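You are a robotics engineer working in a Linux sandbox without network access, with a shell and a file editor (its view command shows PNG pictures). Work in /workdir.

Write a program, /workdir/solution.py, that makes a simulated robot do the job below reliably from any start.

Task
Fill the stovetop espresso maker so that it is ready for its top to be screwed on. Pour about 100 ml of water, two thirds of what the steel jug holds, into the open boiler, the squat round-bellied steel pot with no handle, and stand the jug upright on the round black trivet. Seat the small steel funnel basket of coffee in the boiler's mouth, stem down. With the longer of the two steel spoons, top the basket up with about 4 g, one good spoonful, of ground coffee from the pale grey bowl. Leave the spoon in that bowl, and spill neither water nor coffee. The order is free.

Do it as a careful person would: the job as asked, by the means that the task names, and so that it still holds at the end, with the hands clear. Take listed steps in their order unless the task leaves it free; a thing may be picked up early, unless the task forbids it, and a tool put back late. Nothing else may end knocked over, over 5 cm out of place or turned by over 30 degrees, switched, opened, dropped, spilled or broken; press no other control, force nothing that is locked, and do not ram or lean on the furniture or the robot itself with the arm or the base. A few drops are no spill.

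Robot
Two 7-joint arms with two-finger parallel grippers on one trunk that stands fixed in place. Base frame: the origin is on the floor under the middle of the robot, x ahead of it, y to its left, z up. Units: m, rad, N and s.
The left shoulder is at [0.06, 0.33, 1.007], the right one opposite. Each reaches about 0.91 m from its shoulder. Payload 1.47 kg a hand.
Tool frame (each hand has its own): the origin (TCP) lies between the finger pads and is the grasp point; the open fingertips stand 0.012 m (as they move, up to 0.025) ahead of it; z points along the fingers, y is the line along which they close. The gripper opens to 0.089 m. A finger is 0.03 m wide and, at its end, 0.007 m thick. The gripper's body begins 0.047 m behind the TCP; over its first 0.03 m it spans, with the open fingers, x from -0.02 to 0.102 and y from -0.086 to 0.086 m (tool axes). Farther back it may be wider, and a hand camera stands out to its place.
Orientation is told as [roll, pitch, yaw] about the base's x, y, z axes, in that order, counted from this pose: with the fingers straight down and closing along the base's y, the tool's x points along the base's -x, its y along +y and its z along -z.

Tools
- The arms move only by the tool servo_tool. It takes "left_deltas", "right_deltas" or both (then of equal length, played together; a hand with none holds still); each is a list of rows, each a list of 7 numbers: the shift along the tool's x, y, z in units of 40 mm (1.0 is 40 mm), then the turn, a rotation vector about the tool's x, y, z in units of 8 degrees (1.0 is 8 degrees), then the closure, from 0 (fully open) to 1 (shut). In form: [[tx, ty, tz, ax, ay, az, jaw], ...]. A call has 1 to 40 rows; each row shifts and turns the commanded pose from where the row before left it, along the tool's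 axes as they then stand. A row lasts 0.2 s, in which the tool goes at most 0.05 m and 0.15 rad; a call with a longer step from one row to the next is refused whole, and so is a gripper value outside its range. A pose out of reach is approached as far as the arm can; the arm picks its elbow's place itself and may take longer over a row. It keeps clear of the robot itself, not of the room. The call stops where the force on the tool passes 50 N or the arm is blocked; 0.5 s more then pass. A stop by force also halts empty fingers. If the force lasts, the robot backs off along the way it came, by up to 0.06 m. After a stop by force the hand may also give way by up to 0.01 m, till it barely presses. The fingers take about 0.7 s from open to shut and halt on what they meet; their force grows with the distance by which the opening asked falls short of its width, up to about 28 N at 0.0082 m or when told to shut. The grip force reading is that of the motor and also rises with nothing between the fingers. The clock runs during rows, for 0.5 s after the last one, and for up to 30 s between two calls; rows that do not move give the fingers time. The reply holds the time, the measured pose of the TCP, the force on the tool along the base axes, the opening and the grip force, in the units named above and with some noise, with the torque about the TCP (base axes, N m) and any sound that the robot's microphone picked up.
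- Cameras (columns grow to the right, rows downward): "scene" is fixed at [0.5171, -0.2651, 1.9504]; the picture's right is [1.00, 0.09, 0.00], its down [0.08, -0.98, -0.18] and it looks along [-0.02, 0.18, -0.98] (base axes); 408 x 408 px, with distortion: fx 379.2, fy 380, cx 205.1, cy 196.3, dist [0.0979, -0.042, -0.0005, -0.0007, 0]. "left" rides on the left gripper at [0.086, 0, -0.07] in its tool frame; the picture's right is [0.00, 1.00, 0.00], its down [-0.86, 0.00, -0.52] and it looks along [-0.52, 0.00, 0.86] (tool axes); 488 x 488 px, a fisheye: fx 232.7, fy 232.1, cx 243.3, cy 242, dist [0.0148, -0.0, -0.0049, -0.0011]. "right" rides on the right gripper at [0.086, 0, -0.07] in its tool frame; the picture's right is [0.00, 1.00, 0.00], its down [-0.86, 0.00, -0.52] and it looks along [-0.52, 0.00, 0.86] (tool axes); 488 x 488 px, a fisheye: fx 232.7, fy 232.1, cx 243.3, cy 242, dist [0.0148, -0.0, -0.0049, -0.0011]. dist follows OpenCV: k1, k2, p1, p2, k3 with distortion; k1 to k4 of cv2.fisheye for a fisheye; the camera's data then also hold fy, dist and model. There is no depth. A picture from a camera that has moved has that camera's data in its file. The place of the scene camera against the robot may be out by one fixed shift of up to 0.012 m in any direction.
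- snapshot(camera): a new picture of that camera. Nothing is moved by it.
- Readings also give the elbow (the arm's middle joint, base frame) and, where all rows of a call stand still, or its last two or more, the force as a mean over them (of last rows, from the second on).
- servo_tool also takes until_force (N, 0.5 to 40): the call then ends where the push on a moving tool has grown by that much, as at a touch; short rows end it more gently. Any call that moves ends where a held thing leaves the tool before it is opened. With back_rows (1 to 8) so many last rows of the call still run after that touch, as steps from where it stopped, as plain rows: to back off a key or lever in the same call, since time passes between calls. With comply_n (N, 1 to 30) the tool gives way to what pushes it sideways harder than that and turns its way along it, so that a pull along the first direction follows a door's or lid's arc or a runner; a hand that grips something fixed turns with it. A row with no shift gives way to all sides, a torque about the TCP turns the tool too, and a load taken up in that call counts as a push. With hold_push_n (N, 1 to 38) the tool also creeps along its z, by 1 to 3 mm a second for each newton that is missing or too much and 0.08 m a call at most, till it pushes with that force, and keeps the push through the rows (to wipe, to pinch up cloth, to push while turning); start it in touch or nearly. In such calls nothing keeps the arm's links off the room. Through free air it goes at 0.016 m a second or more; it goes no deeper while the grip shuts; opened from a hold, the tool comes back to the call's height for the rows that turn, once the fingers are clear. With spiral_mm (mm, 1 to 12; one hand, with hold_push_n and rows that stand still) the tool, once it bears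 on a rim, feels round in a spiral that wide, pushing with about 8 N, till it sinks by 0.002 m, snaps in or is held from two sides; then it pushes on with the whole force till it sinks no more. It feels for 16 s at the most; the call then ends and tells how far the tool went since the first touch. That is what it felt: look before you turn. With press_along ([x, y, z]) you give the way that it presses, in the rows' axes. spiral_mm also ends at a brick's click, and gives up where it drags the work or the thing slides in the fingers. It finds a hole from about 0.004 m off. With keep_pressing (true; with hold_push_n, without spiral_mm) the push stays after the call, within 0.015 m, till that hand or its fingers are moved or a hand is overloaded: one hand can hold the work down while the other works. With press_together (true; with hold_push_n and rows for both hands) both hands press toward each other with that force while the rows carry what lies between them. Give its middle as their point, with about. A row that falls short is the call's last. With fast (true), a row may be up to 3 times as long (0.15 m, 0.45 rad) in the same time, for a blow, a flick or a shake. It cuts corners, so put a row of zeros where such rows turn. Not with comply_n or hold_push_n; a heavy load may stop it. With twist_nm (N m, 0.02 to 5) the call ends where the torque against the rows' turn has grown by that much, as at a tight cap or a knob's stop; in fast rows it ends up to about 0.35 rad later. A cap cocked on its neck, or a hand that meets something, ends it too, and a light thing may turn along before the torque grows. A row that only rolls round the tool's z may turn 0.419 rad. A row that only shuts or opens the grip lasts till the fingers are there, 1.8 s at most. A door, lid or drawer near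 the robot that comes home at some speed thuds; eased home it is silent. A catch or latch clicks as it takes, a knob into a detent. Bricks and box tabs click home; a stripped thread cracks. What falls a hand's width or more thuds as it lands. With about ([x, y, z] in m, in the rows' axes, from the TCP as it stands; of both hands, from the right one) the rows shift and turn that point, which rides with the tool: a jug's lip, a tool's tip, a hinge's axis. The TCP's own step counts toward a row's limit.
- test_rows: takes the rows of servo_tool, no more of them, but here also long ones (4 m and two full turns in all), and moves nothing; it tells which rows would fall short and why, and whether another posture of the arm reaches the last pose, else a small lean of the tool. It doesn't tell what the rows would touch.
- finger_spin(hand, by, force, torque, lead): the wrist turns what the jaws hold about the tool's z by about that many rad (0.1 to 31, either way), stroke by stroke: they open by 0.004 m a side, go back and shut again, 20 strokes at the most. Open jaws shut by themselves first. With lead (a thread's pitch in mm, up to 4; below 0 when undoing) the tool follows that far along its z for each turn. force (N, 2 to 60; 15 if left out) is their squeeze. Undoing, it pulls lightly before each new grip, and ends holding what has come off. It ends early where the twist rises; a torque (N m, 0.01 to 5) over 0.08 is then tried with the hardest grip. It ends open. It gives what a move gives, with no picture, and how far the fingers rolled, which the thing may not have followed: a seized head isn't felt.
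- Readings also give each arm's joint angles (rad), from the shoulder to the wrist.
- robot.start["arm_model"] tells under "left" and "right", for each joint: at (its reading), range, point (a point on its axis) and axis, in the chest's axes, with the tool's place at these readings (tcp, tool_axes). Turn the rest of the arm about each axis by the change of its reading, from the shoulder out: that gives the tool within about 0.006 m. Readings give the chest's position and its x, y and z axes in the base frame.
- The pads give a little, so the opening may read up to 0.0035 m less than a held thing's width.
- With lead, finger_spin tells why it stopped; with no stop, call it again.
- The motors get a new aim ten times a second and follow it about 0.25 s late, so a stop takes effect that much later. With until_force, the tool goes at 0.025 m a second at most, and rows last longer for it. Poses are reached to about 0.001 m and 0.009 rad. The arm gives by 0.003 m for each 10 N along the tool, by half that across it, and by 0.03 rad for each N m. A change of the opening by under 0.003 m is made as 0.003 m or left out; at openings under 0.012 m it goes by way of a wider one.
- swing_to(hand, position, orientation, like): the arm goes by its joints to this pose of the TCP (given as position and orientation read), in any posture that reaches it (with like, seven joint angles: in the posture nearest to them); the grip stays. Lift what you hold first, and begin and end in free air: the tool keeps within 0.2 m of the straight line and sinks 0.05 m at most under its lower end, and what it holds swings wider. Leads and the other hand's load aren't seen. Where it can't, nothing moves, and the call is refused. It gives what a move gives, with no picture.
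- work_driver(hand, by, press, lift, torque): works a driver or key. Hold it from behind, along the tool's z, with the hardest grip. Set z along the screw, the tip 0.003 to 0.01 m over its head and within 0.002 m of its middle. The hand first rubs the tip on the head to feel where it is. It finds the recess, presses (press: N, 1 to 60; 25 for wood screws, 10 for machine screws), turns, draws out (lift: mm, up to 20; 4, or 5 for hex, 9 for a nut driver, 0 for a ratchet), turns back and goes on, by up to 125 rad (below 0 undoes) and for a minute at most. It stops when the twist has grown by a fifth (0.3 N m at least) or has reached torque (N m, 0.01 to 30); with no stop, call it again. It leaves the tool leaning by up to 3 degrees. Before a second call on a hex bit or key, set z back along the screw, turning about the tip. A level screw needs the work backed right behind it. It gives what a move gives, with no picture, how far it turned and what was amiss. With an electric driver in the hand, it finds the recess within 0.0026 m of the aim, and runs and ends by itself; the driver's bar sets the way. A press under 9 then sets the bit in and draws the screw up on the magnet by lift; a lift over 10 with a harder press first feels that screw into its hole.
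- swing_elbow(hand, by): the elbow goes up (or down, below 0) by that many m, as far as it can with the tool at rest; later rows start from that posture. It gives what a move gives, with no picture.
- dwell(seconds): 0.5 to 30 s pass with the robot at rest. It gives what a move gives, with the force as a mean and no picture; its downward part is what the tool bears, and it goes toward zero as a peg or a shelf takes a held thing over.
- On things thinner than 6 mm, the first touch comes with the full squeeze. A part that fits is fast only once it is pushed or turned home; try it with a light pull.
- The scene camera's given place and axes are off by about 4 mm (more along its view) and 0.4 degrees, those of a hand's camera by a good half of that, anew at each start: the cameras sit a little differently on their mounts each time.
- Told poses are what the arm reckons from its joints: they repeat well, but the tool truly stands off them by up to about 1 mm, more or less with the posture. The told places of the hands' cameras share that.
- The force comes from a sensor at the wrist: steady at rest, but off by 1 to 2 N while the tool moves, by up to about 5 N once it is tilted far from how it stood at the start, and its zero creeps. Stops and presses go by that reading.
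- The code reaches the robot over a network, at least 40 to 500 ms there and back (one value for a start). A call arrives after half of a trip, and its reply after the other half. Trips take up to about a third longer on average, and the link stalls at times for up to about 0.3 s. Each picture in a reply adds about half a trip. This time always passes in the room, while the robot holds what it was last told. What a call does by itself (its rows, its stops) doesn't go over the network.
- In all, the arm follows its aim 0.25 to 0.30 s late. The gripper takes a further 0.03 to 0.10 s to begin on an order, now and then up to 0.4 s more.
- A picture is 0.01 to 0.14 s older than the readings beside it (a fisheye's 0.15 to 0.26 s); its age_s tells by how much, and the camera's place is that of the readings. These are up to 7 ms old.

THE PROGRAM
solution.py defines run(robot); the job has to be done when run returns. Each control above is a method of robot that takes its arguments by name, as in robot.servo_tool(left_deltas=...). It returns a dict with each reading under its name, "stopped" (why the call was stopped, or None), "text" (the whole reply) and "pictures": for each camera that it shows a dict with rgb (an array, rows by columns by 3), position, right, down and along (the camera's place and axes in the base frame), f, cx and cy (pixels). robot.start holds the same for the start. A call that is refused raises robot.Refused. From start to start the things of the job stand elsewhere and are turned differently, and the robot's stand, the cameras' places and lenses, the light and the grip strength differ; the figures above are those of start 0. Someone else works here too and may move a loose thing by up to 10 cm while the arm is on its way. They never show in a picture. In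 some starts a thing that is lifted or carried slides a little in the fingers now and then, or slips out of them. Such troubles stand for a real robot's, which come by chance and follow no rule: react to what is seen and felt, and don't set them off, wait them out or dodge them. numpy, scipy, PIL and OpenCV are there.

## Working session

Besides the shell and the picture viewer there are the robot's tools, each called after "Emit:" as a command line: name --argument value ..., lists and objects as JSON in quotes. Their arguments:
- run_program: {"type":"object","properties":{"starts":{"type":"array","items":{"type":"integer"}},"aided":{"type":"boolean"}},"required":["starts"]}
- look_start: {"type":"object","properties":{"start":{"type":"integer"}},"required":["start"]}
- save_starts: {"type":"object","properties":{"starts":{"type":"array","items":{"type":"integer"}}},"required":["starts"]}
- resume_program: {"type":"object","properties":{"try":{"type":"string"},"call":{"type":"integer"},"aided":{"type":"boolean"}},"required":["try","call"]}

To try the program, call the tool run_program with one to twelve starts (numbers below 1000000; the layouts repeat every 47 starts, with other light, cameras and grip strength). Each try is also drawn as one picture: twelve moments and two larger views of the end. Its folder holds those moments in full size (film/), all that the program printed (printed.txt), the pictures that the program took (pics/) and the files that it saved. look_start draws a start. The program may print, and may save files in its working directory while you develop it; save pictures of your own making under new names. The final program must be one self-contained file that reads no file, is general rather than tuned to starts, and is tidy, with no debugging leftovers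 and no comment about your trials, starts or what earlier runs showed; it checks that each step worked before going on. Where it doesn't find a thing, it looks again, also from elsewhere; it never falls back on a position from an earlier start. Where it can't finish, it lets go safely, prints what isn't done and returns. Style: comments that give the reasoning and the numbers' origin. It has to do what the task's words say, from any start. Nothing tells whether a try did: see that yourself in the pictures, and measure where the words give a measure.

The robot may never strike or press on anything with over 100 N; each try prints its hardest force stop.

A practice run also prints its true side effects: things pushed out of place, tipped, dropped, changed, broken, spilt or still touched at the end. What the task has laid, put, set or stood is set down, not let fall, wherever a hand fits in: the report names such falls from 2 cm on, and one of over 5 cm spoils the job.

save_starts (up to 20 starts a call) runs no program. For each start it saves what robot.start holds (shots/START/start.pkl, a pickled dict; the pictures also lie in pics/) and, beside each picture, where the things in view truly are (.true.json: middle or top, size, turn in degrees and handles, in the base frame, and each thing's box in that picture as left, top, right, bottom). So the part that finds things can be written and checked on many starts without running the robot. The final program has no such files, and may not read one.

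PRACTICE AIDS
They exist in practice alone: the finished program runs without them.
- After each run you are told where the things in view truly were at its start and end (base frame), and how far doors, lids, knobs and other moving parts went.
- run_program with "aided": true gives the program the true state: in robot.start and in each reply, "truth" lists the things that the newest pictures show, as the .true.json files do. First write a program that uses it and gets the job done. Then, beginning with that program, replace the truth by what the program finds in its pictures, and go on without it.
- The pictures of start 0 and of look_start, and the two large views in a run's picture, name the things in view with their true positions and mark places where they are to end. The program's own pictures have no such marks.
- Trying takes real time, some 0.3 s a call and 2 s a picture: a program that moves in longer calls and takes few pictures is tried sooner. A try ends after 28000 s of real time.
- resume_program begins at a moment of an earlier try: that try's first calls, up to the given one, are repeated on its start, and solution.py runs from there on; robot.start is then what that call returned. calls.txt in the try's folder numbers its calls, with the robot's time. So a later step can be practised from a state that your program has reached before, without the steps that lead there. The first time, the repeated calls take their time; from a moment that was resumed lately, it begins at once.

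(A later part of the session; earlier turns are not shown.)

```bash
cd /workdir; cat src/c_arm.py
```

```text
# ---------------------------------------------------------------- the arms

class Arm:
    """One arm: its newest readings, a model of its joints, and smooth moves."""

    def __init__(self, robot, side):
        self.robot, self.side, self.reply = robot, side, robot.start
        self.outward = 1 if side == 'left' else -1
        self.jaw = 0.0
        self.mount = None   # how its camera is off, once measured
        model = robot.start['arm_model'][side]
        chest, axes = np.array(robot.start['chest position']), np.array(robot.start['chest axes'])
        self.rest = np.array(model['at'])
        self.low, self.high = np.array(model['range']).T
        self.points = chest + np.array(model['point']) @ axes
        self.axes = np.array(model['axis']) @ axes
        self.axes /= np.linalg.norm(self.axes, axis=1, keepdims=True)
        self.crosses = [np.cross(np.eye(3), axis) for axis in self.axes]
        self.tool = pose(chest + np.array(model['tcp']) @ axes,
                         Rotation.from_matrix((np.array(model['tool_axes']) @ axes).T).as_matrix())
        self.shoulder = self.points[0]

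    def read(self, name):
        return np.array(self.reply[f'{self.side}_{name}'], float)

    @property
    def now(self):
        axes = Rotation.from_euler('xyz', self.read('orientation')).as_matrix() @ hand(np.pi)
        return pose(self.read('position'), axes)

    @property
    def gap(self):
        return float(self.read('finger_gap'))

    def away(self, point):
        """The bearing from the shoulder to a point."""
        return bearing_of(point[:2] - self.shoulder[:2])

    # ---- the model; all of it takes stacks of joint angles

    def chain(self, angles):
        """The tool's pose, and each joint's place and axis."""
        count = len(angles)
        spin, shift = np.tile(np.eye(3), (count, 1, 1)), np.zeros((count, 3))
        points, axes = np.empty((2, count, 7, 3))
        for i, cross in enumerate(self.crosses):
            change = (angles[:, i] - self.rest[i])[:, None, None]
            points[:, i], axes[:, i] = spin @ self.points[i] + shift, spin @ self.axes[i]
            spin = spin @ (np.eye(3) + np.sin(change) * cross + (1 - np.cos(change)) * (cross @ cross))
            shift = points[:, i] - spin @ self.points[i]
        moved = np.tile(np.eye(4), (count, 1, 1))
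        moved[:, :3, :3], moved[:, :3, 3] = spin, shift
        return moved @ self.tool, points, axes

    def follow(self, angles, goals, rounds):
        """Go to the goals with the least motion of the joints, as the robot's servo does."""
        for _ in range(rounds):
            tools, points, axes = self.chain(angles)
            twist = Rotation.from_matrix(goals[:, :3, :3] @ tools[:, :3, :3].swapaxes(1, 2)).as_rotvec()
            error = np.hstack([goals[:, :3, 3] - tools[:, :3, 3], twist])
            rates = np.concatenate([np.cross(axes, tools[:, None, :3, 3] - points), axes], 2)
            step = (rates @ np.linalg.solve(rates.swapaxes(1, 2) @ rates + 1e-4 * np.eye(6), error[..., None]))[..., 0]
            angles = angles + step / np.maximum(1, np.abs(step).max(1, keepdims=True) / 0.5)
        return angles

    def postures(self, goals):
        """Five postures for each goal, with the elbow up and more or less to one side."""
        sense = np.sign(self.axes[0, 2])
        seeds = [[sense * self.away(goal[:3, 3]) - swivel, 0.4, swivel, 1.4, 0, 1.3,
                  -sense * wrap(bearing_of(goal[:3, 1]) + np.pi / 2 - self.away(goal[:3, 3]))]
                 for goal in goals for swivel in (0, -0.5, 0.5, -1.1, 1.1)]
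        return wrap(self.follow(np.array(seeds), np.repeat(goals, 5, 0), 14))

    def balls(self, angles, gap, load=()):
        """The hand, its load and the forearm as spheres (x, y, z, radius), fingertips first."""
        tools, points, _ = self.chain(angles)
        fingers = [(0, side * y, z, radius) for y, z, radius in (
            (gap / 2 + 0.004, 0.005, 0.016), (gap / 2 + 0.016, -0.025, 0.02),
            (gap / 4 + 0.043, -0.06, 0.021), (0.025, -0.068, 0.022)) for side in (1, -1)]
        body = [(0, 0, -0.112, 0.058), (0, 0, -0.19, 0.05), (0.086, 0, -0.082, 0.027)]
        held = np.array(fingers + body + list(load))
        links = [points[:, 3] + (points[:, 4] - points[:, 3]) * share for share in (0, 0.35, 0.7, 1)]
        centres = np.concatenate([held[:, :3] @ tools[:, :3, :3].swapaxes(1, 2) + tools[:, None, :3, 3],
                                  np.stack(links, 1)], 1)
        radii = np.tile(np.r_[held[:, 3], [0.07] * 4], (len(angles), 1))
        return np.concatenate([centres, radii[..., None]], 2)

    # ---- real moves

    def move(self, route, speed=0.2, spin=0.6, jaw=None, **stops):
        """Go through these poses, easing in and out. Tells whether the move was stopped."""
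        self.jaw = self.jaw if jaw is None else jaw
        route = np.array([self.now, *route])
        distance, angle = apart(route[:-1], route[1:])
        clock = np.r_[0, np.cumsum(np.maximum(distance / speed, angle / spin) + 1e-6)]
        # A row lasts 0.2 s; the first and last two are shorter steps.
        count = int(np.ceil(clock[-1] / 0.2)) + (2 if clock[-1] > 0.2 else 0)
        pace = np.minimum(np.minimum(np.arange(1, count + 1), np.arange(count, 0, -1)), 3)
        rows, before = [], route[0]
        for place in np.interp(np.cumsum(pace) / pace.sum() * clock[-1], clock, np.arange(len(route))):
            leg = min(int(place), len(route) - 2)
            after = blend(route[leg], route[leg + 1], place - leg)
            step = np.linalg.solve(before, after)
            rows.append([*step[:3, 3] / 0.04, *Rotation.from_matrix(step[:3, :3]).as_rotvec() / (8 * DEG), self.jaw])
            before = after
        for batch in np.array_split(np.array(rows), int(np.ceil(count / 40))):
            self.reply = self.robot.servo_tool(**{f'{self.side}_deltas': batch.tolist()}, **stops)
            if self.reply['stopped']:
                return True
        return False

    def go(self, route, **pace):
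        """A move through free air, which has to arrive."""
        if self.move(route, **pace):
            raise Setback(f'the {self.side} hand was stopped: {self.reply["stopped"]}')
        distance, angle = apart(self.now, route[-1])
        if distance > 0.008 or angle > 0.05:
            raise Setback(f'the {self.side} hand fell short')

    def feel(self, goal, force, speed=0.012):
        """Creep toward a goal till the push has grown by `force`. Tells whether it touched."""
        return self.move([goal], speed=speed, until_force=force)

    def grip(self, jaw):
        self.jaw = jaw
        self.reply = self.robot.servo_tool(**{f'{self.side}_deltas': [[0] * 6 + [jaw]]})

    def slide(self, goal):
        """Creep to a goal past things close by. Tells whether it got there; one stop may be a mere jolt."""
        for _ in range(2):
            if not self.feel(goal, 2.5, speed=0.025) or apart(self.now, goal)[0] < 0.004:
                return True
        return False

    def swing(self, plan):
        """Go by the joints to the start of a plan's route."""
        goal, angles = plan.route[0], plan.angles[0]
        orientation = Rotation.from_matrix(goal[:3, :3] @ hand(np.pi).T).as_euler('xyz')
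        try:
            self.reply = self.robot.swing_to(hand=self.side, position=goal[:3, 3].tolist(),
                                             orientation=orientation.tolist(), like=angles.tolist())
        except self.robot.Refused as refusal:
            raise Setback(f'the {self.side} arm would not swing: {refusal}')
        if self.reply['stopped']:
            raise Setback(f'the {self.side} arm was stopped: {self.reply["stopped"]}')

    def lift_force(self, seconds=0.5):
        """The upward force on the hand at rest."""
        self.reply = self.robot.dwell(seconds=seconds)
        return self.read('mean force')[2]
```

```bash
cd /workdir; sed -n 1,470p src/d_job.py
```

```text
# ---------------------------------------------------------------- the job

Option = namedtuple('Option', 'cost route note', defaults=[None])
Plan = namedtuple('Plan', 'cost route note angles')
# The way of a `point` of a held thing at a `target`. Each step tells how far that point is along a
# bearing from the target's middle and over its rim, and the degrees that the thing's x dips and rolls.
Path = namedtuple('Path', 'target point steps')
Step = namedtuple('Step', 'along up dip roll', defaults=[0])

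OPEN_GAP = 0.089
# The opening of the shut fingers when they hold each thing.
HELD_GAP = {'jug': (0.070, 0.087), 'basket': (0.055, 0.0682), 'spoon': (0.0045, 0.018)}
# How far each thing is apt to slide along the tool's axes and to turn about them.
SLACK = {'jug': (0.012, 0.002, 0.006, 3 * DEG, 6 * DEG, 3 * DEG),
         'basket': (0.003, 0.001, 0.003, 1 * DEG, 5 * DEG, 1 * DEG)}
# What is carried, as spheres (x, y, z, radius) in its own frame.
LOAD = {
    'jug': [(*(0.028 * heading(angle * DEG))[:2], -0.095, 0.016) for angle in range(0, 360, 60)]
    + [(0, 0, -0.03, 0.045), (0.06, 0, -0.045, 0.03)],
    'basket': [(0, 0, -0.005, 0.035), (0, 0, -0.048, 0.012)],
    'spoon': [(0.012, 0, 0.004, 0.018), (-0.012, 0, 0.004, 0.018), (-0.15, 0, -0.003, 0.012)],
}
# From this height up, a hand's joints may swing it about over everything on the counter.
SAFE_HEIGHT = 1.13

# Where the left hand looks over the counter from (x, y, z, bearing, lean); the right hand mirrors it.
# The views differ in place, bearing and lean, so that they also show how the camera sits.
SURVEY = [(0.42, 0.27, 1.16, -100, 10), (0.54, 0.14, 1.18, -15, 30), (0.37, 0.20, 1.13, 25, 10)]

# The jug is held from the side with one finger through its handle, whose opening spans 0.945
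# to 0.995. Should it slide, it hangs on that finger, 0.02 lower; so it is carried with the
# fingers level and its base 0.045 over the boiler. The finger under the spout needs 0.035 over
# the rim. The spout stays 0.01 short of the middle, as the water leaves it forward.
JUG_GRIP_HEIGHT = 0.969
POURING = Path('boiler', (-0.043, 0, 0), [(0.01, 0.155, 0), (0.01, 0.135, -25), (0.01, 0.11, -50),
                                          (0.01, 0.075, -50), (0.01, 0.035, -62), (0.01, 0.035, -86)])
# The first step is beside the trivet, where hand and jug leave it in view of the scene camera.
STANDING = Path('trivet', (0, 0, -JUG_HEIGHT), [(0.15, 0.095, 0), (0, 0.095, 0), (0, 0.04, 0), (0, 0, 0)])
WATER_ML = 100
JUG_ML = 150    # as 100 ml are two thirds of it
# Degrees of tilt, and the millilitres that stay in this jug at that tilt (measured).
TILTS, KEPT_ML = np.array([(62, 190), (66, 150), (70, 114), (74, 83), (78, 59), (81, 45), (83.5, 35), (86, 26)]).T
NEWTON_PER_ML = 0.00981

# The basket is held from the side with the fingers' upper edge 0.007 under its rim. Should it slip,
# its flange lands on them. This is the hand's pose in the basket's frame, turned so that the first
# step of the path leaves the boiler in view beside the basket.
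BASKET_GRIP = pose(-0.007 * Z, hand(50 * DEG, 78 * DEG)) @ pose((-0.015, 0, -0.008))
LODGING = Path('boiler', (0, 0, 0), [(-0.13, 0.085, 0), (0, 0.085, 0), (0, 0.052, 0)])
FLANGE_RADIUS = 0.034
# How far the fingertips are ahead of the TCP when they hold the flange.
FLANGE_TIPS = 0.0185

# The spoon is pinched by its neck. There it arches highest over the hob and is nearly square;
# further back it is flat and rolls over between the pads.
SPOON_GRIP_BACK = 0.060
SPOON_JAW = 0.7
# The coffee lies 0.02 under the bowl's rim. The head goes in steeply, flattens as it goes on, and rises level.
SCOOPING = Path('bowl', (0, 0, 0), [(0, 0.048, 0), (-0.012, 0.018, 40), (-0.004, -0.0135, 40), (0.011, -0.0215, 28),
                                    (0.017, -0.0115, 15), (0.016, 0.013, 0), (0.005, 0.038, 0)])
# Coffee starts to slide off the tip at about 30 degrees. The last of it needs 70, which a roll
# gives with far less reach than a steeper dip. From the first step, head and basket are seen apart.
TIPPING = Path('boiler', (0.029, 0, 0), [(-0.1, 0.04, 0), (0.016, 0.035, 0), (0.016, 0.02, 0), (0.010, 0.008, 25),
                                         (0.006, 0.007, 45), (0.008, 0.009, 52, -30), (0.012, 0.011, 55, -75), (0.012, 0.022, 55, -75)])
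# The head on the coffee and the handle on the rim, with most of the weight inside the bowl.
LEAVING = Path('bowl', (0, 0, 0), [(0.01, 0.048, 0), (0.018, 0.013, 20), (0.018, -0.013, 14)])

# The share of the spoon's head that looks brown: 0.5 and more with a spoonful, under 0.1 when it is empty.
HEAPED = 0.3


def upturned(spoon):
    return spoon[2, 3] < (RIM['spoon'] + UPTURNED_RIM) / 2


class Job:
    def __init__(self, robot):
        self.robot = robot
        self.left, self.right = Arm(robot, 'left'), Arm(robot, 'right')
        self.things = {}            # name: frame, for what stands about
        self.holder = None          # the arm that holds something,
        self.held = None            # that thing's name,
        self.in_hand = None         # its frame in the tool's,
        self.origin = None          # and the frame in which it stood
        self.kept = JUG_ML          # millilitres left by the steepest tilt so far
        self.weighed = 0.0          # millilitres gone by weight
        self.lodged = False         # the basket lies in the boiler's mouth
        self.tipped = False         # the spoon has been tipped over the basket
        self.fallen = None          # what has last left the fingers without being set down
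        self.variety = 0.0          # how much chance adds to a plan's cost, so that a new try goes another way
        self.chance = np.random.default_rng(0)

    def other(self, arm):
        return self.left if arm is self.right else self.right

    # ---- planning

    def distances(self, balls, touching):
        """From spheres (x, y, z, radius) to each standing thing that they may not touch."""
        found = []
        for name, thing in self.things.items():
            for offset, radius, top in BULK[name] if name not in touching else []:
                aside = np.linalg.norm(balls[..., :2] - thing[:2, 3] - offset * thing[:2, 0], axis=-1) - radius
                above = balls[..., 2] - thing[2, 3] - top
                found.append(np.hypot(aside.clip(0), above.clip(0)) + np.maximum(aside, above).clip(None, 0) - balls[..., 3])
        return found

    def clearances(self, arm, balls, touching):
        """For an arm's stacks of spheres, the least distance to each obstacle."""
        centres, radii = balls[..., :3], balls[..., 3]
        # Jars and pans stand well behind the things of the job; none of them is higher than 1.15.
        back = max([0.7] + [thing[0, 3] + BULK[name][0][1] for name, thing in self.things.items()]) + 0.1
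        gaps = self.distances(balls, touching) + [np.maximum(back - centres[..., 0], centres[..., 2] - 1.15) - radii]
        # Cups stand to the left of the hob.
        gaps.append(np.max([0.5 - centres[..., 0], 0.57 - centres[..., 1], centres[..., 2] - 0.97], 0) - radii)
        # The fingers may go down to the counter, the rest may not.
        gaps.append(centres[..., 4:, 2] - radii[..., 4:] - HOB)
        other = self.other(arm)
        load = self.load(self.held, self.in_hand) if other is self.holder else []
        gaps.append(np.min([np.linalg.norm(centres - ball[:3], axis=-1) - radii - ball[3] - 0.02
                            for ball in other.balls(other.read('joint angles')[None], other.gap, load)[0]], 0))
        return np.stack([gap.min(-1) for gap in gaps], -1)

    @staticmethod
    def load(name, in_hand):
        return [(*(in_hand @ (x, y, z, 1))[:3], radius) for x, y, z, radius in LOAD[name]]

    def plans(self, arm, options, swing=False, start=None, gap=OPEN_GAP, load=(), touching=()):
        """The options that the arm can follow, best first.

        With `swing` the arm first goes by its joints to the start of a route, in a posture of
        its choice; else it sets out from where it is, or from the joint angles `start`.
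        """
        if not options:
            return []
        routes = np.array([option.route for option in options])
        start = arm.read('joint angles') if start is None else start
        if swing:
            angles = arm.postures(routes[:, 0])
            routes = np.repeat(routes, len(angles) // len(options), 0)
            trail = [start + (angles - start) * share for share in np.linspace(0, 1, 6)]
        else:
            angles = np.tile(start, (len(options), 1))
            routes = np.concatenate([arm.chain(angles)[0][:, None], routes], 1)
            trail = [angles]
        first, miss = len(trail) - 1, apart(arm.chain(angles)[0], routes[:, 0])[0]
        for leg in range(routes.shape[1] - 1):
            distance, angle = apart(routes[:, leg], routes[:, leg + 1])
            count = int(max(distance.max() / 0.05, angle.max() / 0.3)) + 1
            for step in range(count):
                goals = blend(routes[:, leg], routes[:, leg + 1], (step + 1) / count)
                angles = arm.follow(angles, goals, 3)
                distance, angle = apart(arm.chain(angles)[0], goals)
                miss = np.maximum(miss, distance + 0.1 * angle)
                trail.append(angles)
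        trail = np.stack(trail, 1)

        def least(margins):
            """Margins are shares of a comfortable one. What is too tight at the start only must not get worse."""
            return margins[:, 1:].min(1) - (margins[:, 0] - 0.05).clip(None, 0)

        # The elbow is straight at 0.4 rad, and the arm gets in its own way with the elbow or
        # the wrist folded beyond about 2.8 rad.
        low, high = arm.low + 0.05, arm.high - 0.05
        low[3], high[3], high[5] = 0.62, 2.75, 2.6
        joints = least(np.minimum(trail - low, high - trail) / 0.35)
        able = np.flatnonzero((miss < 0.002) & (joints.min(1) > 0))
        if not len(able):
            return []
        balls = arm.balls(trail[able].reshape(-1, 7), gap, load)
        room = least(self.clearances(arm, balls, touching).reshape(len(able), trail.shape[1], -1) / 0.03)
        margins = np.hstack([joints[able], room])
        travel = np.abs(np.diff(trail[able], axis=1)).max(2).sum(1)
        # A swivelled shoulder brings the elbow down, so that counts against a route too.
        costs = ((1 - margins).clip(0) ** 2).sum(1) + 0.05 * travel + 0.1 * np.abs(trail[able, :, 2]).max(1)
        # Near a straight wrist the servo may go either way round, so the model cannot be trusted there.
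        costs += 2 * (1 - np.abs(trail[able, first:, 5]).min(1) / 0.45).clip(0) ** 2
        costs += self.chance.uniform(0, self.variety, len(costs))
        found = []
        for index, cost, margin in zip(able, costs, margins.min(1)):
            option = options[index * len(options) // len(routes)]
            if margin > 0:
                found.append(Plan(option.cost + cost, option.route, option.note, trail[index, first:]))
        return sorted(found, key=lambda plan: plan.cost)

    @staticmethod
    def best(purpose, plans):
        if not plans:
            raise Setback(f'there is no way to {purpose}')
        return min(plans, key=lambda plan: plan.cost)

    @staticmethod
    def with_sequel(plans, sequels, count=8):
        """Of the best plans, those from whose end the work can go on, with the cost of that added."""
        return [plan._replace(cost=plan.cost + sequel.cost) for plan in plans[:count] for sequel in sequels(plan)[:1]]

    @staticmethod
    def overhead(arm, frame, height=SAFE_HEIGHT):
        """A pose raised to `height`, and drawn in as far as the arm needs to reach it."""
        raised = at_height(frame, max(height, frame[2, 3]))
        # The wrist lies 0.26 behind the TCP and easily gets 0.66 from the shoulder.
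        wrist = raised[:3, 3] - 0.26 * raised[:3, 2] - arm.shoulder
        excess = np.hypot(*wrist[:2]) - np.sqrt(0.66 ** 2 - wrist[2] ** 2)
        return shifted(raised, -max(excess, 0) * heading(bearing_of(wrist)))

    def poses(self, path, bearing, in_hand=None):
        """The hand's poses for a path."""
        in_hand = self.in_hand if in_hand is None else in_hand
        found = []
        for along, up, dip, roll in (Step(*step) for step in path.steps):
            axes = turn(Z, bearing) @ turn(Y, dip * DEG) @ turn(X, roll * DEG) @ in_hand[:3, :3].T
            if path.point == POURING.point or (path is STANDING and len(found) < 2):
                axes = levelled(axes)
            place = self.things[path.target][:3, 3] + along * heading(bearing) + up * Z
            found.append(pose(place - axes @ (in_hand @ (*path.point, 1))[:3], axes))
        return found

    def deliveries(self, arm, name, in_hand, path, start=None):
        """Plans to lift a held thing, carry it to a path and go through that, from any bearing."""
        start = arm.read('joint angles') if start is None else start
        now = arm.chain(start[None])[0][0]
        facing = bearing_of((now @ in_hand)[:, 0])
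        first = self.poses(path, facing, in_hand)[0]
        lifted = self.overhead(arm, pose(now[:3, 3], first[:3, :3]), first[2, 3])
        options = []
        for bearing in np.arange(0, 360, 15) * DEG:
            poses = self.poses(path, bearing, in_hand)
            options += [Option(0, [lifted, *way, *poses[1:]], bearing) for way in ways(lifted, poses[0])]
        return self.plans(arm, options, start=start, gap=np.mean(HELD_GAP[name]), load=self.load(name, in_hand),
                          touching=[name, path.target])

    # ---- free hands

    def rise(self, arm):
        if arm.now[2, 3] < SAFE_HEIGHT - 0.01:
            arm.go([self.overhead(arm, arm.now, arm.now[2, 3] + 0.06), self.overhead(arm, arm.now)], speed=0.15)
        # Half-shut fingers would be in the camera's way.
        if arm.jaw and arm is not self.holder:
            arm.grip(0.0)

    def park(self, arm):
        """Take an empty hand out to its side, clear of the counter and of the other arm's work."""
        spot = np.array([0.30, 0.48 * arm.outward, 1.22])
        if arm is not self.holder and np.linalg.norm(arm.now[:3, 3] - spot) > 0.02:
            self.rise(arm)
            options = [Option(0, [pose(spot, hand(bearing * DEG))]) for bearing in range(0, 360, 30)]
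            arm.swing(self.best('park', self.plans(arm, options, swing=True)))

    def either_arm(self, purpose, plans):
        """The arm for a piece of work and its best plan. An arm that is out over the counter already has the first try."""
        for arm in sorted((self.left, self.right), key=lambda arm: arm.now[1, 3] * arm.outward):
            self.park(self.other(arm))
            self.rise(arm)
            found = plans(arm)
            if found:
                return arm, self.best(purpose, found)
        raise Setback(f'there is no way to {purpose}')

    # ---- looking

    def view(self, arm=None):
        """A new picture from a hand, or else from the scene camera."""
        camera = arm.side if arm else 'scene'
        return View(self.robot.snapshot(camera=camera)['pictures'][camera], arm and arm.mount)

    def tour(self, arm, shift):
        """Views of the whole counter from an empty hand. The first tour also measures how its camera sits."""
        self.park(self.other(arm))
        self.rise(arm)
        pictures = []
        for x, y, z, bearing, lean in SURVEY:
            spot = pose((x + shift, (y - shift) * arm.outward, z), hand(bearing * DEG * arm.outward, lean * DEG))
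            for plan in self.plans(arm, [Option(0, [spot])], swing=True)[:1]:
                arm.swing(plan)
                pictures.append(self.view(arm).picture)
        if arm.mount is None:
            arm.mount = mount_error([self.robot.start['pictures'][arm.side]] + pictures)
        return [View(picture, arm.mount) for picture in pictures]

    def find(self, name, views, guess, reach):
        """A thing's frame within reach of a guess (or None), and how sure that is."""
        def free(place):
            near = [other for other, thing in self.things.items() if np.linalg.norm(thing[:2, 3] - place[:2]) < 0.055]
            # The shorter spoon lies with the cups, beyond the left edge of this area.
            return 0.25 < place[0] < 0.97 and abs(place[1]) < 0.55 and set(near) <= {name, 'trivet'}

        if name == 'boiler' and self.lodged:
            return locate(views, 'basket', guess, reach, free)
        return locate(views, 'upturned spoon' if name == 'spoon' and upturned(guess) else name, guess, reach, free)

    def survey(self):
        """Find all that is not in a hand, anywhere on the counter; what is missed is sought from other places."""
        guesses = {name: self.things.get(name, pose((0.6, 0, RIM[name]))) for name in RIM
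                   if name != self.held and not (name == 'basket' and self.lodged)}
        views = []
        for shift in (0, 0.08, -0.08):
            for arm in (self.left, self.right):
                views += [self.view(arm)] if arm is self.holder else self.tour(arm, shift)
            for name, guess in list(guesses.items()):
                heights = (RIM[name], UPTURNED_RIM) if name == self.fallen == 'spoon' else (guess[2, 3],)
                # What has been seen before and has not fallen is sought only near its place.
                reach = 0.2 if name in self.things and name != self.fallen else 0.5
                frame, _ = max((self.find(name, views, at_height(guess, height), reach) for height in heights), key=lambda pair: pair[1])
                if frame is not None:
                    self.things[name] = frame
                    del guesses[name]
            if not guesses:
                return
        # What has been seen before may merely be hidden now; each step takes its own close look.
        if set(guesses) - set(self.things):
            raise Setback(f'the {" and the ".join(guesses)} cannot be found')

    def stayed(self, name, view, needed=True):
        """Find a thing again, which someone may have moved by 0.1. Tells whether it is still in its place."""
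        old = self.things[name]
        new, score = self.find(name, [view], old, 0.13)
        distance, angle = (np.inf, 0) if new is None else apart(old, new)
        # To believe a single view that a thing is elsewhere takes more than a bare find.
        if distance > 0.025 and score < SURE + 0.06:
            if needed:
                raise Setback(f'the {name} is not to be seen where it was')
            return True
        # The scene camera may be off by 0.02, so it only corrects a place that has clearly changed.
        if view.fisheye or distance > 0.025:
            self.things[name] = new
        return apart(old, self.things[name])[0] < 0.012 and angle < 10 * DEG

    def approach(self, arm, name, choose, jaw=0.0):
        """Bring an empty hand close to a thing, and return the rest of its route, aimed by a last look.

        `choose` makes the plan: the pose to swing to, the pose close by, the grip.
        """
        self.park(self.other(arm))
        for _ in range(4):
            self.rise(arm)
            planned, plan = self.things[name], choose(self.things[name])
            arm.swing(plan)
            for step in (blend(plan.route[0], plan.route[1], 0.5), plan.route[1], None):
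                # The hand may hide a thing on the way. The spoon cannot be knocked over, so the pinch itself may be the test.
                if not self.stayed(name, self.view(arm), needed=step is None and name != 'spoon'):
                    break
                if step is None:
                    return [self.things[name] @ np.linalg.solve(planned, step) for step in plan.route[1:]]
                arm.go([step], jaw=jaw if step is plan.route[1] else 0.0)
        raise Setback(f'the {name} does not stay in its place')

    # ---- holding

    def take(self, arm, name):
        """Shut the fingers on a thing."""
        arm.grip(1.0)
        self.holder, self.held, self.origin = arm, name, self.things.pop(name)
        self.in_hand = np.linalg.solve(arm.now, self.origin)
        self.carry([])

    def holds(self):
        least, most = HELD_GAP[self.held]
        return least < self.holder.gap < most

    def carry(self, route, **pace):
        if route:
            self.holder.go(route, **pace)
        if not self.holds():
            raise Setback(f'the {self.held} is not in the fingers (opening {self.holder.gap:.3f})')

    def inspect(self):
        """See how the held thing lies in the fingers now. Returns the view."""
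        arm, view = self.holder, self.view(self.holder)
        # Reflections and coffee blur the spoon's edges too much for this.
        if self.held != 'spoon':
            frame, score = fit([view], self.held, arm.now @ self.in_hand, SLACK[self.held], arm.now, count=800)
            self.score = score
            if score < SURE / 2:
                raise Setback(f'the {self.held} is not to be seen in the fingers')
            self.in_hand = np.linalg.solve(arm.now, frame)
        return view

    def deliver(self, purpose, path, step=0, sequel=None):
        """Carry what is held to a step of a path, and check the target from there. Returns the path's bearing."""
        arm, name = self.holder, self.held
        self.park(self.other(arm))
        for _ in range(3):
            self.inspect()
            plans = self.deliveries(arm, name, self.in_hand, path)
            if sequel:
                plans = self.with_sequel(plans, lambda plan: self.deliveries(arm, name, self.in_hand, sequel, plan.angles[-1]))
            plan = self.best(purpose, plans)
            self.carry(plan.route[:1], speed=0.08, spin=0.3)
            self.carry(plan.route[1:5], speed=0.12, spin=0.45)
            self.carry(plan.route[5:5 + step], speed=0.08, spin=0.3)
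            view = self.inspect()
            # The jug hides the trivet from the hand's camera; the scene camera is right above it.
            if self.stayed(path.target, self.view() if path is STANDING else view):
                return plan.note
        raise Setback(f'the {path.target} does not stay in its place')

    def set_down(self, down):
        """Lower what is held till it stands. A stop by force can be a mere jolt, so press once to be sure."""
        arm = self.holder
        for _ in range(4):
            if not arm.feel(shifted(down, -0.01 * Z), 3):
                break
            touching = arm.lift_force()
            arm.go([shifted(arm.now, -0.0015 * Z)])
            print('press', round(arm.lift_force() - touching, 2), round(arm.now[2, 3] - down[2, 3], 4))
            if arm.lift_force() - touching > 1:
                return
        raise Setback(f'the {self.held} found nothing to stand on')

    def release(self, height, jaw=0.0):
        """Let go of a thing whose rim is then at `height`."""
        frame = self.holder.now @ self.in_hand
        self.holder.grip(jaw)
        self.things[self.held] = pose((*frame[:2, 3], height), turn(Z, bearing_of(frame[:, 0])))
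        self.holder = self.held = None

    # ---- water

    def hook_plans(self, jugs):
        """Ways to take the jug from either side, for each of its frames, that lead on to the pour."""
        options = []
        for jug in jugs:
            for side in (1, -1):
                # Leaning further, the wrist would come too near the counter.
                axes = hand(bearing_of(jug[:, 0]) + side * np.pi / 2, 82 * DEG)
                # The spout makes the body reach further on its side.
                grip = pose(jug[:3, 3] - 0.003 * jug[:3, 0] + (JUG_GRIP_HEIGHT - RIM['jug']) * Z, axes)
                before = shifted(grip, -0.07 * axes[:, 2])
                options.append(Option(0, [at_height(before, SAFE_HEIGHT), before, grip], jug))
        return self.with_sequel(
            self.plans(self.right, options, swing=True, touching=['jug']),
            lambda plan: self.deliveries(self.right, 'jug', np.linalg.solve(plan.route[-1], plan.note), POURING, plan.angles[-1]))

    def turn_jug(self):
        """Take the jug from above and turn it, just clear of the counter, so that its handle can be hooked."""
        arm, lift = self.right, 0.012 * Z

        def hooks(jug):
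            return self.hook_plans([pose(jug[:3, 3], turn(Z, bearing * DEG)) for bearing in range(0, 360, 20)])

        def turns(angles, in_hand, goals):
            now = shifted(arm.chain(angles[None])[0][0], lift)
            options = [Option(goal.cost, [now, *way]) for goal in goals
                       for way in ways(now, shifted(goal.note @ np.linalg.inv(in_hand), lift))]
            return self.plans(arm, options, start=angles, load=self.load('jug', in_hand)[-2:], touching=['jug'])

        def choose(jug):
            # The rim stays 0.005 under the palm.
            grips = [pose(jug[:3, 3] - 0.042 * Z, hand(bearing_of(jug[:, 0]) + facing)) for facing in (0, np.pi)]
            options = [Option(0, [self.overhead(arm, grip), shifted(grip, 0.085 * Z), grip]) for grip in grips]
            goals = hooks(jug)
            return self.best('turn the jug', self.with_sequel(
                self.plans(arm, options, swing=True, touching=['jug']),
                lambda plan: turns(plan.angles[-1], np.linalg.solve(plan.route[-1], jug), goals)))

        above, grip = self.approach(arm, 'jug', choose)
        arm.go([above], speed=0.05)
        if not arm.slide(grip):
            raise Setback('the fingers did not pass round the jug')
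        jug = self.things['jug']
        plan = self.best('turn the jug', turns(arm.read('joint angles'), np.linalg.solve(arm.now, jug), hooks(jug)))
        self.take(arm, 'jug')
        try:
            self.carry([shifted(plan.route[0], 0.004 * Z)], speed=0.04)
            self.carry([shifted(step, 0.004 * Z) for step in plan.route[1:]], speed=0.06)
        finally:
            self.set_down(shifted(arm.now, -lift))
            self.release(jug[2, 3])
```

```bash
cd /workdir; sed -n 470,930p src/d_job.py
```

```text
            self.release(jug[2, 3])
            arm.go([shifted(arm.now, 0.07 * Z)], speed=0.08)

    def lift_jug(self):
        arm = self.right
        if self.held == 'jug':
            return
        self.park(self.left)
        self.rise(arm)
        # A cost over 1.3 means that a whole margin is used up; with the handle well placed it is about 0.6.
        if min([plan.cost for plan in self.hook_plans([self.things['jug']])], default=np.inf) > 1.3:
            self.turn_jug()
        before, grip = self.approach(arm, 'jug', lambda jug: self.best('hook the jug', self.hook_plans([jug])))
        arm.go([before], speed=0.05)
        if not arm.slide(grip):
            arm.slide(before)
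            raise Setback('the fingers did not pass round the jug')
        self.take(arm, 'jug')
        self.carry([shifted(arm.now, 0.02 * Z)], speed=0.05)

    def weigh(self, frame):
        """The upward force at a pose. Each move leaves the sensor off by some 0.1 N, so take several."""
        forces = []
        for _ in range(6):
            self.carry([shifted(frame, 0.008 * Z), frame], speed=0.05)
            forces.append(self.holder.lift_force())
        return np.mean(forces)

    @property
    def poured(self):
        """Millilitres in the boiler. The tilt tells it to 3 ml if the jug was filled as stated. The
        weight tells it in any case, but only to 15 ml, and overrules the tilt beyond that."""
        return np.clip(JUG_ML - self.kept, self.weighed - 15, self.weighed + 15)

    def tilt_jug(self, bearing, tilt):
        """Pour till the jug, as seen in the fingers, has stood at `tilt` degrees for long enough to run out."""
        along, up, start = POURING.steps[-2]

        def steps(*tilts):
            return self.poses(POURING._replace(steps=[(along, up, -tilt) for tilt in tilts]), bearing)

        self.carry(steps(-start), speed=0.08, spin=0.2)
        reached = -start
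        try:
            for goal in (tilt - 3, tilt):
                self.carry(steps(*np.linspace(reached, max(goal, reached), 3)[1:]), spin=0.07)
                self.holder.lift_force(1.5)
                self.inspect()
                reached = tilt_of(self.holder.now @ self.in_hand) / DEG
                self.kept = min(self.kept, np.interp(reached, TILTS, KEPT_ML))
            self.holder.lift_force(1.5)
            print('tilt', round(tilt, 1), 'reached', round(reached, 1))
        finally:
            self.carry(steps(-start), spin=0.3)

    def pour(self):
        self.lift_jug()
        # Upright, the jug hides the boiler from the hand's camera.
        bearing = self.deliver('pour', POURING, step=2)
        ready = self.poses(POURING, bearing)[3]
        before, weighed = self.weigh(ready), self.weighed
        # Water cannot be taken back, so the first pour stops well short and is weighed.
        for wanted in (0.7 * WATER_ML, WATER_ML, WATER_ML, WATER_ML):
            if self.poured > wanted - 10:
                continue
            if not self.stayed('boiler', self.inspect()):
                raise Setback('the boiler has been moved')
            self.tilt_jug(bearing, np.interp(wanted - self.poured - self.kept, -KEPT_ML, TILTS))
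            back = self.poses(POURING, bearing)[3]
            self.weighed = weighed + (self.weigh(pose(back[:3, 3], ready[:3, :3])) - before) / NEWTON_PER_ML
            print('kept', round(self.kept), 'weighed', round(self.weighed), 'poured', round(self.poured))
        self.carry(self.poses(POURING, bearing)[2::-1], speed=0.08, spin=0.4)
        if self.poured < WATER_ML - 20:
            raise Setback(f'only {self.poured:.0f} ml are in the boiler')

    def unhook(self, height):
        """Let go of the standing jug and draw the finger out through the middle of its handle."""
        arm = self.holder
        self.release(height)
        level = at_height(arm.now, min(arm.now[2, 3], height + JUG_GRIP_HEIGHT - RIM['jug'] + 0.008))
        if not (arm.slide(level) and arm.slide(shifted(level, -0.07 * level[:3, 2]))):
            raise Setback('the finger is caught in the handle')

    def stand_jug(self):
        arm = self.right
        self.lift_jug()
        bearing = self.deliver('stand the jug', STANDING)
        self.carry(self.poses(STANDING, bearing)[1:3], speed=0.1, spin=0.3)
        self.inspect()
        near, down = self.poses(STANDING, bearing)[2:]
        self.carry([blend(near, down, 0.3)], speed=0.05, spin=0.3)
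        self.set_down(down)
        self.unhook(RIM['trivet'] + JUG_HEIGHT)
        self.rise(arm)
        self.stayed('jug', self.view(arm))
        if apart(self.things['jug'], at_height(self.things['trivet'], self.things['jug'][2, 3]))[0] > 0.04:
            raise Setback('the jug is not in the middle of the trivet')

    # ---- basket

    def basket_plans(self, arm, basket):
        """Ways to take the basket from any side that lead on to the boiler."""
        options = []
        for bearing in range(0, 360, 15):
            grip = pose(basket[:3, 3], turn(Z, bearing * DEG)) @ BASKET_GRIP
            before = shifted(grip, -0.06 * grip[:3, 2])
            options.append(Option(0, [at_height(before, SAFE_HEIGHT), before, grip], arm))
        return self.with_sequel(self.plans(arm, options, swing=True, touching=['basket']),
                                lambda plan: self.deliveries(arm, 'basket', np.linalg.inv(BASKET_GRIP), LODGING, plan.angles[-1]))

    def lift_basket(self):
        if self.held == 'basket':
            return
        self.park(self.right)
        self.park(self.left)
        basket = self.things['basket']
        arm = self.best('take the basket', self.basket_plans(self.left, basket) + self.basket_plans(self.right, basket)).note
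        before, grip = self.approach(arm, 'basket', lambda basket: self.best('take the basket', self.basket_plans(arm, basket)))
        arm.go([before, grip], speed=0.04)
        # It stands on its stem and tips easily, so the fingers close in small steps.
        for jaw in (0.2, 0.26, 0.3, 0.34, 0.38):
            arm.grip(jaw)
        self.things['basket'] = grip @ np.linalg.inv(BASKET_GRIP)
        self.take(arm, 'basket')

    def lodge_basket(self):
        """Lower the basket into the boiler's mouth till the fingers are on the rim, and let it sink off them."""
        self.lift_basket()
        arm = self.holder
        bearing = self.deliver('bring the basket', LODGING)
        self.carry(self.poses(LODGING, bearing)[1:2], speed=0.08)
        self.inspect()
        over, near = self.poses(LODGING, bearing)[1:]
        self.carry([over, near], speed=0.04)
        if not arm.feel(shifted(near, -0.028 * Z), 2):
            self.carry([over], speed=0.04)
            raise Setback('the boiler is not under the basket')
        arm.grip(0.28)
        self.release(SEATED_RIM, 0.1)
        del self.things['basket']
        self.lodged = True
        arm.go([shifted(arm.now, 0.005 * Z), shifted(arm.now, 0.02 * Z - 0.05 * arm.now[:3, 2])], speed=0.05)

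    def cocked(self, bearing, tilt):
        """The frame of a basket that has caught in the boiler's mouth, with its flange on the rim at a bearing."""
        middle = at_height(self.things['boiler'], SEATED_RIM)[:3, 3]
        # Its cup leans on the rim there, which brings it off the middle.
        return pose(middle + np.sin(tilt) * (FLANGE_RADIUS * Z + 0.013 * heading(bearing)), turn(Z, bearing) @ turn(Y, tilt))

    def see_basket(self):
        """How the basket lies in the boiler. One view of a ring leaves its tilt in doubt, so there are two."""
        middle = self.things['boiler'][:3, 3]
        routes = [[pose(middle + along * heading(bearing) + up * Z, hand(bearing, 25 * DEG)) for along, up in ((-0.03, 0.14), (-0.14, 0.07))]
                  for bearing in np.arange(0, 360, 30) * DEG]
        arm, plan = self.either_arm('look at the basket', lambda arm: self.plans(arm, [Option(0, route) for route in routes], swing=True))
        arm.swing(plan)
        views = [self.view(arm)]
        arm.go(plan.route[1:])
        views.append(self.view(arm))
        fits = []
        for tilt in (0, 12, 22):
            frames = np.array([self.cocked(bearing * DEG, tilt * DEG) for bearing in range(0, 360, 15)])
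            guess = frames[agreement(views, 'basket', frames, 0.003).argmax()]
            fits.append(fit(views, 'basket', guess, (0.003, 0.003, 0.002, 3 * DEG, 3 * DEG, 0)))
        frame, score = max(fits, key=lambda pair: pair[1])
        print('basket', round(score, 2), round(tilt_of(frame) / DEG, 1), frame[:3, 3])
        if score < SURE or not has_its_colours(views, 'basket', frame):
            raise Setback('the basket is not to be seen in the boiler')
        return frame

    def straighten(self, basket):
        """Take a cocked basket from above, stand it upright with its stem in the boiler, and lower it home."""
        low, tilt = bearing_of(basket[:, 2]), tilt_of(basket)
        basket = pose(basket[:3, 3], turn(Z, low) @ turn(Y, tilt))
        seat = pose((*(basket[:3, 3] - 0.013 * np.sin(tilt) * heading(low))[:2], SEATED_RIM), turn(Z, low))
        # Raised by 0.036, the cup is over the rim and can swing upright.
        steps = [basket, at_height(basket, SEATED_RIM + 0.036), shifted(seat, 0.036 * Z), seat]
        options = []
        # The fingers close along the axis of the tilt. Best, the hand leans as the basket does.
        for lean in tilt - np.array([0, 12, 24, 36]) * DEG:
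            # They stay 0.002 over the rim, of which they cover 0.01 to either side.
            depth = min(0.009, basket[2, 3] - RIM['boiler'] - 0.002 - 0.01 * abs(np.sin(lean)))
            for facing in (0, np.pi):
                grip = pose((0, 0, 0), turn(Y, lean - tilt)) @ pose((FLANGE_TIPS - depth) * Z, hand(facing))
                options.append(Option(tilt - lean, [shifted(basket @ grip, 0.04 * Z)] + [step @ grip for step in steps]))
        arm, plan = self.either_arm('straighten the basket', lambda arm: self.plans(
            arm, [option._replace(route=[self.overhead(arm, option.route[0]), *option.route]) for option in options],
            swing=True, touching=['boiler']))
        above, grip, raised, upright, home = plan.route[1:]
        arm.swing(plan)
        arm.go([above], speed=0.1)
        arm.go([grip], speed=0.04)
        for jaw in (0.18, 0.22, 0.26, 1.0):
            arm.grip(jaw)
        print('regrip', arm.gap)
        try:
            # Any wider, and the fingers would have the boiler's neck.
            if HELD_GAP['basket'][0] < arm.gap < HELD_GAP['basket'][1]:
                arm.go([blend(grip, raised, 0.6), upright], speed=0.03, spin=0.3)
                arm.go([blend(upright, home, 0.1)])
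                arm.feel(home, 2)
                print('home', round(arm.now[2, 3] - home[2, 3], 4))
        finally:
            arm.grip(0.12)

    def seat_basket(self):
        if not self.lodged:
            self.lodge_basket()
        for _ in range(4):
            basket = self.see_basket()
            if tilt_of(basket) < 4 * DEG and basket[2, 3] < SEATED_RIM + 0.004:
                self.things['boiler'] = pose((*basket[:2, 3], SEATED_RIM))
                return
            self.straighten(basket)
        raise Setback('the basket does not lie flat in the boiler')

    # ---- coffee

    @staticmethod
    def spoon_grip(facing, lean, side=0):
        """The hand's pose in the frame of a spoon that lies flat."""
        axes = hand(facing * DEG, lean * DEG, side * DEG)
        # The fingertips' lowest corner goes down to the hob beside the neck.
        corner = np.array([-0.015 * np.clip(lean / 15, -1, 1), 0, 0.025])
        back = SPOON_GRIP_BACK + 0.01 * (facing != 0 or lean < 20)
        return pose((-back, 0, HOB - RIM['spoon']) - axes @ corner, axes)

    def spoon_plans(self, arm, spoons, grips):
        """Ways down to the spoon, for each of its frames and each (cost, grip). Their notes number both."""
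        options = []
        for i, spoon in enumerate(spoons):
            for j, (cost, grip) in enumerate(grips):
                # On its face, the spoon has its neck on the hob and is taken further back.
                down = at_height(spoon, RIM['spoon']) @ shifted(grip, -0.018 * X * upturned(spoon))
                options.append(Option(cost, [self.overhead(arm, down), self.overhead(arm, down, down[2, 3] + 0.04), down], (i, j)))
        return self.plans(arm, options, swing=True, gap=(1 - SPOON_JAW) * OPEN_GAP, touching=['spoon'])

    def lift_spoon(self, arm, grips):
        above, down = self.approach(
            arm, 'spoon', lambda spoon: self.best('take the spoon', self.spoon_plans(arm, [spoon], grips)), SPOON_JAW)
        arm.go([above, shifted(down, 0.018 * Z)], speed=0.08)
        arm.feel(shifted(down, -0.006 * Z), 3)
        arm.go([shifted(arm.now, 0.0007 * Z)])
        # A first pinch centres the spoon, which may roll as it is pushed; let go, it lies flat again.
        arm.grip(0.89)
        arm.grip(0.84)
        self.take(arm, 'spoon')
        self.carry([self.overhead(arm, arm.now, arm.now[2, 3] + 0.03)], speed=0.08)

    def scooping_grips(self):
        """The grips with which the left arm can scoop from the bowl and go on to the basket, each with its cost."""
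        arm, grips = self.left, []
        for lean in (25, 35, 45, 55, 62):
            grip = self.spoon_grip(0, lean)
            in_hand = np.linalg.inv(grip)
            strokes = [self.poses(SCOOPING, arm.away(self.things['bowl'][:3, 3]) + bearing * DEG, in_hand)
                       for bearing in range(-60, 61, 30)]
            options = [Option(abs(lean - 35) / 100, [self.overhead(arm, stroke[0]), *stroke]) for stroke in strokes]
            plans = self.with_sequel(self.plans(arm, options, swing=True, gap=0.007, touching=['bowl', 'spoon']),
                                     lambda plan: self.deliveries(arm, 'spoon', in_hand, TIPPING, plan.angles[-1]), 3)
            if plans:
                grips.append((min(plan.cost for plan in plans), grip))
        return grips

    def free_places(self, height):
        """Frames in which the spoon would lie clear of everything else."""
        places = []
        for x in (0.52, 0.60, 0.68):
            for y in (-0.14, -0.04, 0.06, 0.2, 0.34):
                for bearing in self.left.away(np.array([x, y])) + np.array([-50, 0, 50, 115, 180, -115]) * DEG:
                    place = pose((x, y, height) + SPOON_GRIP_BACK * heading(bearing), turn(Z, bearing))
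                    if np.min(self.distances(np.array(self.load('spoon', place)), ['spoon'])) > 0.035:
                        places.append(place)
        return places

    def move_spoon(self, wanted):
        """Lay the spoon where one of the wanted grips can take it, or at least nearer to the left arm."""
        places = self.free_places(self.things['spoon'][2, 3])
        worth = [3 + 10 * np.linalg.norm(place[:2, 3] - self.left.shoulder[:2]) for place in places]
        for plan in self.spoon_plans(self.left, places, wanted):
            worth[plan.note[0]] = min(worth[plan.note[0]], plan.cost)
        # Tilted sideways the pads meet the neck askew, so that is the last resort; they would miss an upturned spoon.
        sides = (0, -12, 12) if upturned(self.things['spoon']) else (0, -12, 12, -24, 24, -34, 34)
        grips = [(abs(lean) / 100 + abs(side) / 12, self.spoon_grip(facing, lean, side))
                 for facing in (0, 180) for lean in (-20, 0, 20, 35, 50) for side in sides]
        choices = []
        for arm in (self.left, self.right):
            picks = {}
            for pick in self.spoon_plans(arm, [self.things['spoon']], grips):
                picks.setdefault(pick.note[1], pick.cost)
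            for index, cost in list(picks.items())[:3]:
                grip = (cost, grips[index][1])
                choices += [put._replace(cost=put.cost + worth[put.note[0]], note=(arm, places[put.note[0]], grip))
                            for put in self.spoon_plans(arm, places, [grip])]
        arm, place, grip = self.best('move the spoon', choices).note
        self.lift_spoon(arm, [grip])
        self.rise(arm)
        plan = self.best('lay the spoon down', self.spoon_plans(arm, [place], [grip]))
        arm.swing(plan)
        self.carry(plan.route[1:2])
        self.carry([shifted(plan.route[2], 0.015 * Z)], speed=0.08)
        arm.feel(shifted(plan.route[2], -0.006 * Z), 2)
        self.release(place[2, 3], SPOON_JAW)
        arm.go(plan.route[1:2], speed=0.08)

    def roll_spoon_over(self):
        """Stand an upturned spoon's head on its edge, two thirds of the way over, and let it sink on to its back.

        The hand cannot go all the way round with it, as it would end under the hob.
        """
        arm, options = self.holder, []
        self.rise(arm)
        for place in self.free_places(HOB + 0.025):
            for dip, roll in ((35, 120), (35, -120), (45, 120), (45, -120)):
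                down = place @ pose((0, 0, 0), turn(Y, dip * DEG) @ turn(X, roll * DEG)) @ np.linalg.inv(self.in_hand)
                away = shifted(down, -0.09 * heading(bearing_of(down[:, 2])))
                options.append(Option(dip / 100, [self.overhead(arm, down), shifted(down, 0.03 * Z), down, away]))
        plan = self.best('turn the spoon over', self.plans(arm, options, swing=True, gap=0.03))
        arm.swing(plan)
        self.carry(plan.route[1:2], speed=0.1)
        self.carry(plan.route[2:3], speed=0.04)
        self.fallen = self.held
        self.release(RIM['spoon'], 0.66)
        arm.go(plan.route[3:], speed=0.04)
        self.survey()

    def take_spoon(self):
        """Get the spoon into the left hand, hollow side up and in a grip that can scoop."""
        for _ in range(8):
            if self.held == 'spoon':
                if not upturned(self.origin):
                    return
                self.roll_spoon_over()
            self.park(self.right)
            self.rise(self.left)
            spoon = self.things['spoon']
            # The nearer the hand lies along the handle, the less it swings as it rolls the spoon.
            wanted = [(0, self.spoon_grip(0, 62))] if upturned(spoon) else self.scooping_grips()
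            if self.spoon_plans(self.left, [spoon], wanted):
                self.lift_spoon(self.left, wanted)
            else:
                self.park(self.left)
                self.move_spoon(wanted)
        raise Setback('the spoon cannot be brought within reach')

    def heaped(self):
        """Whether there is coffee on the spoon."""
        view = self.view(self.holder)
        head = self.holder.now @ self.in_hand
        points = sheet(head, 0.03, 0.001)
        local = (points - head[:3, 3]) @ head[:3, :3]
        share = is_coffee(view.sample(points).astype(float))[np.hypot(local[..., 0] / 0.027, local[..., 1] / 0.017) < 1].mean()
        print('heap', round(share, 2))
        return share > HEAPED

    def scoop(self):
        stroke = self.poses(SCOOPING, self.deliver('scoop', SCOOPING, sequel=TIPPING))
        self.carry(stroke[1:2], speed=0.1)
        self.inspect()
        self.carry(stroke[2:], speed=0.03, spin=0.25)
        if not self.heaped():
            raise Setback('the spoon came up empty')

    def tip_in(self):
        path = self.poses(TIPPING, self.deliver('empty the spoon', TIPPING))
        self.carry(path[1:3], speed=0.06)
        self.tipped = True
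        self.carry(path[3:], speed=0.03, spin=0.2)
        self.carry([path[1], path[0]], speed=0.08)
        if self.heaped():
            raise Setback('the coffee has stayed on the spoon')

    def top_up(self):
        self.take_spoon()
        if not self.heaped() and not self.tipped:
            self.scoop()
        self.tip_in()

    def leave_spoon(self):
        arm = self.left
        self.take_spoon()
        self.carry(self.poses(LEAVING, self.deliver('leave the spoon', LEAVING))[1:], speed=0.04)
        laid = arm.now @ self.in_hand
        self.release(RIM['spoon'], 0.8)
        del self.things['spoon']
        arm.go([self.overhead(arm, arm.now, arm.now[2, 3] + 0.05)], speed=0.05)
        arm.grip(0.0)
        score = fit([self.view(arm)], 'spoon', laid, (0.005, 0.005, 0.003, 8 * DEG, 4 * DEG, 5 * DEG))[1]
        print('left', round(score, 2))
        if score < 0.75 * SURE:
            self.fallen = 'spoon'
            raise Setback('the spoon is not to be seen in the bowl')

    # ---- setbacks

    def put_back(self):
        """Return what is held to where it stood."""
        arm, name = self.holder, self.held
        down, up = self.origin @ np.linalg.inv(self.in_hand), self.overhead(arm, arm.now)
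        options = [Option(0, [up, *way, shifted(down, 0.025 * Z)]) for way in ways(up, self.overhead(arm, down))]
        plans = self.plans(arm, options, gap=arm.gap, load=self.load(name, self.in_hand), touching=[name])
        self.carry(self.best(f'put the {name} back', plans).route, speed=0.1, spin=0.4)
        self.set_down(down)
        self.release(self.origin[2, 3])
        self.withdraw(arm)

    def withdraw(self, arm):
        """Take an empty hand up. A finger that may be in the jug's handle is first drawn out along itself."""
        if 'jug' in self.things and apart(arm.now, shifted(self.things['jug'], -0.04 * Z))[0] < 0.05:
            arm.slide(shifted(arm.now, -0.07 * arm.now[:3, 2]))
        self.rise(arm)

    def recover(self, regrip):
        """Get back to a known state: empty hands open and up, and all things found anew."""
        if self.held and not self.holds():
            self.fallen = self.held
            self.release(self.origin[2, 3])
        if self.held and regrip:
            self.put_back()
        for arm in (self.left, self.right):
            if arm is not self.holder:
                self.withdraw(arm)
        self.survey()

    def attempt(self, step):
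        """Do a step, with up to four more tries; the later ones with a new grip. Tells whether it worked."""
        for count in range(5):
            self.variety = 0.2 * count
            try:
                if count:
                    self.recover(regrip=count > 2)
                step()
                return True
            except (Setback, self.robot.Refused) as setback:
                print(f'Setback: {setback}.')
        return False

    def finish(self):
        """Leave both hands empty and clear."""
        if self.held and self.holds():
            self.put_back()
        elif self.held:
            self.release(self.origin[2, 3])
        for arm in (self.left, self.right):
            self.withdraw(arm)
            self.park(arm)


def run(robot):
    job = Job(robot)
    # The water has to go in before the basket, and a basket is best filled where it cannot tip.
    steps = [('find the things', job.survey), ('pour the water', job.pour), ('stand the jug on the trivet', job.stand_jug),
             ('seat the basket', job.seat_basket), ('top up the coffee', job.top_up), ('leave the spoon in the bowl', job.leave_spoon)]
    while steps and job.attempt(steps[0][1]):
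        del steps[0]
    job.attempt(job.finish)
    print('Not done: ' + '; '.join(task for task, _ in steps) + '.' if steps else 'The espresso maker is ready for its top.')
```

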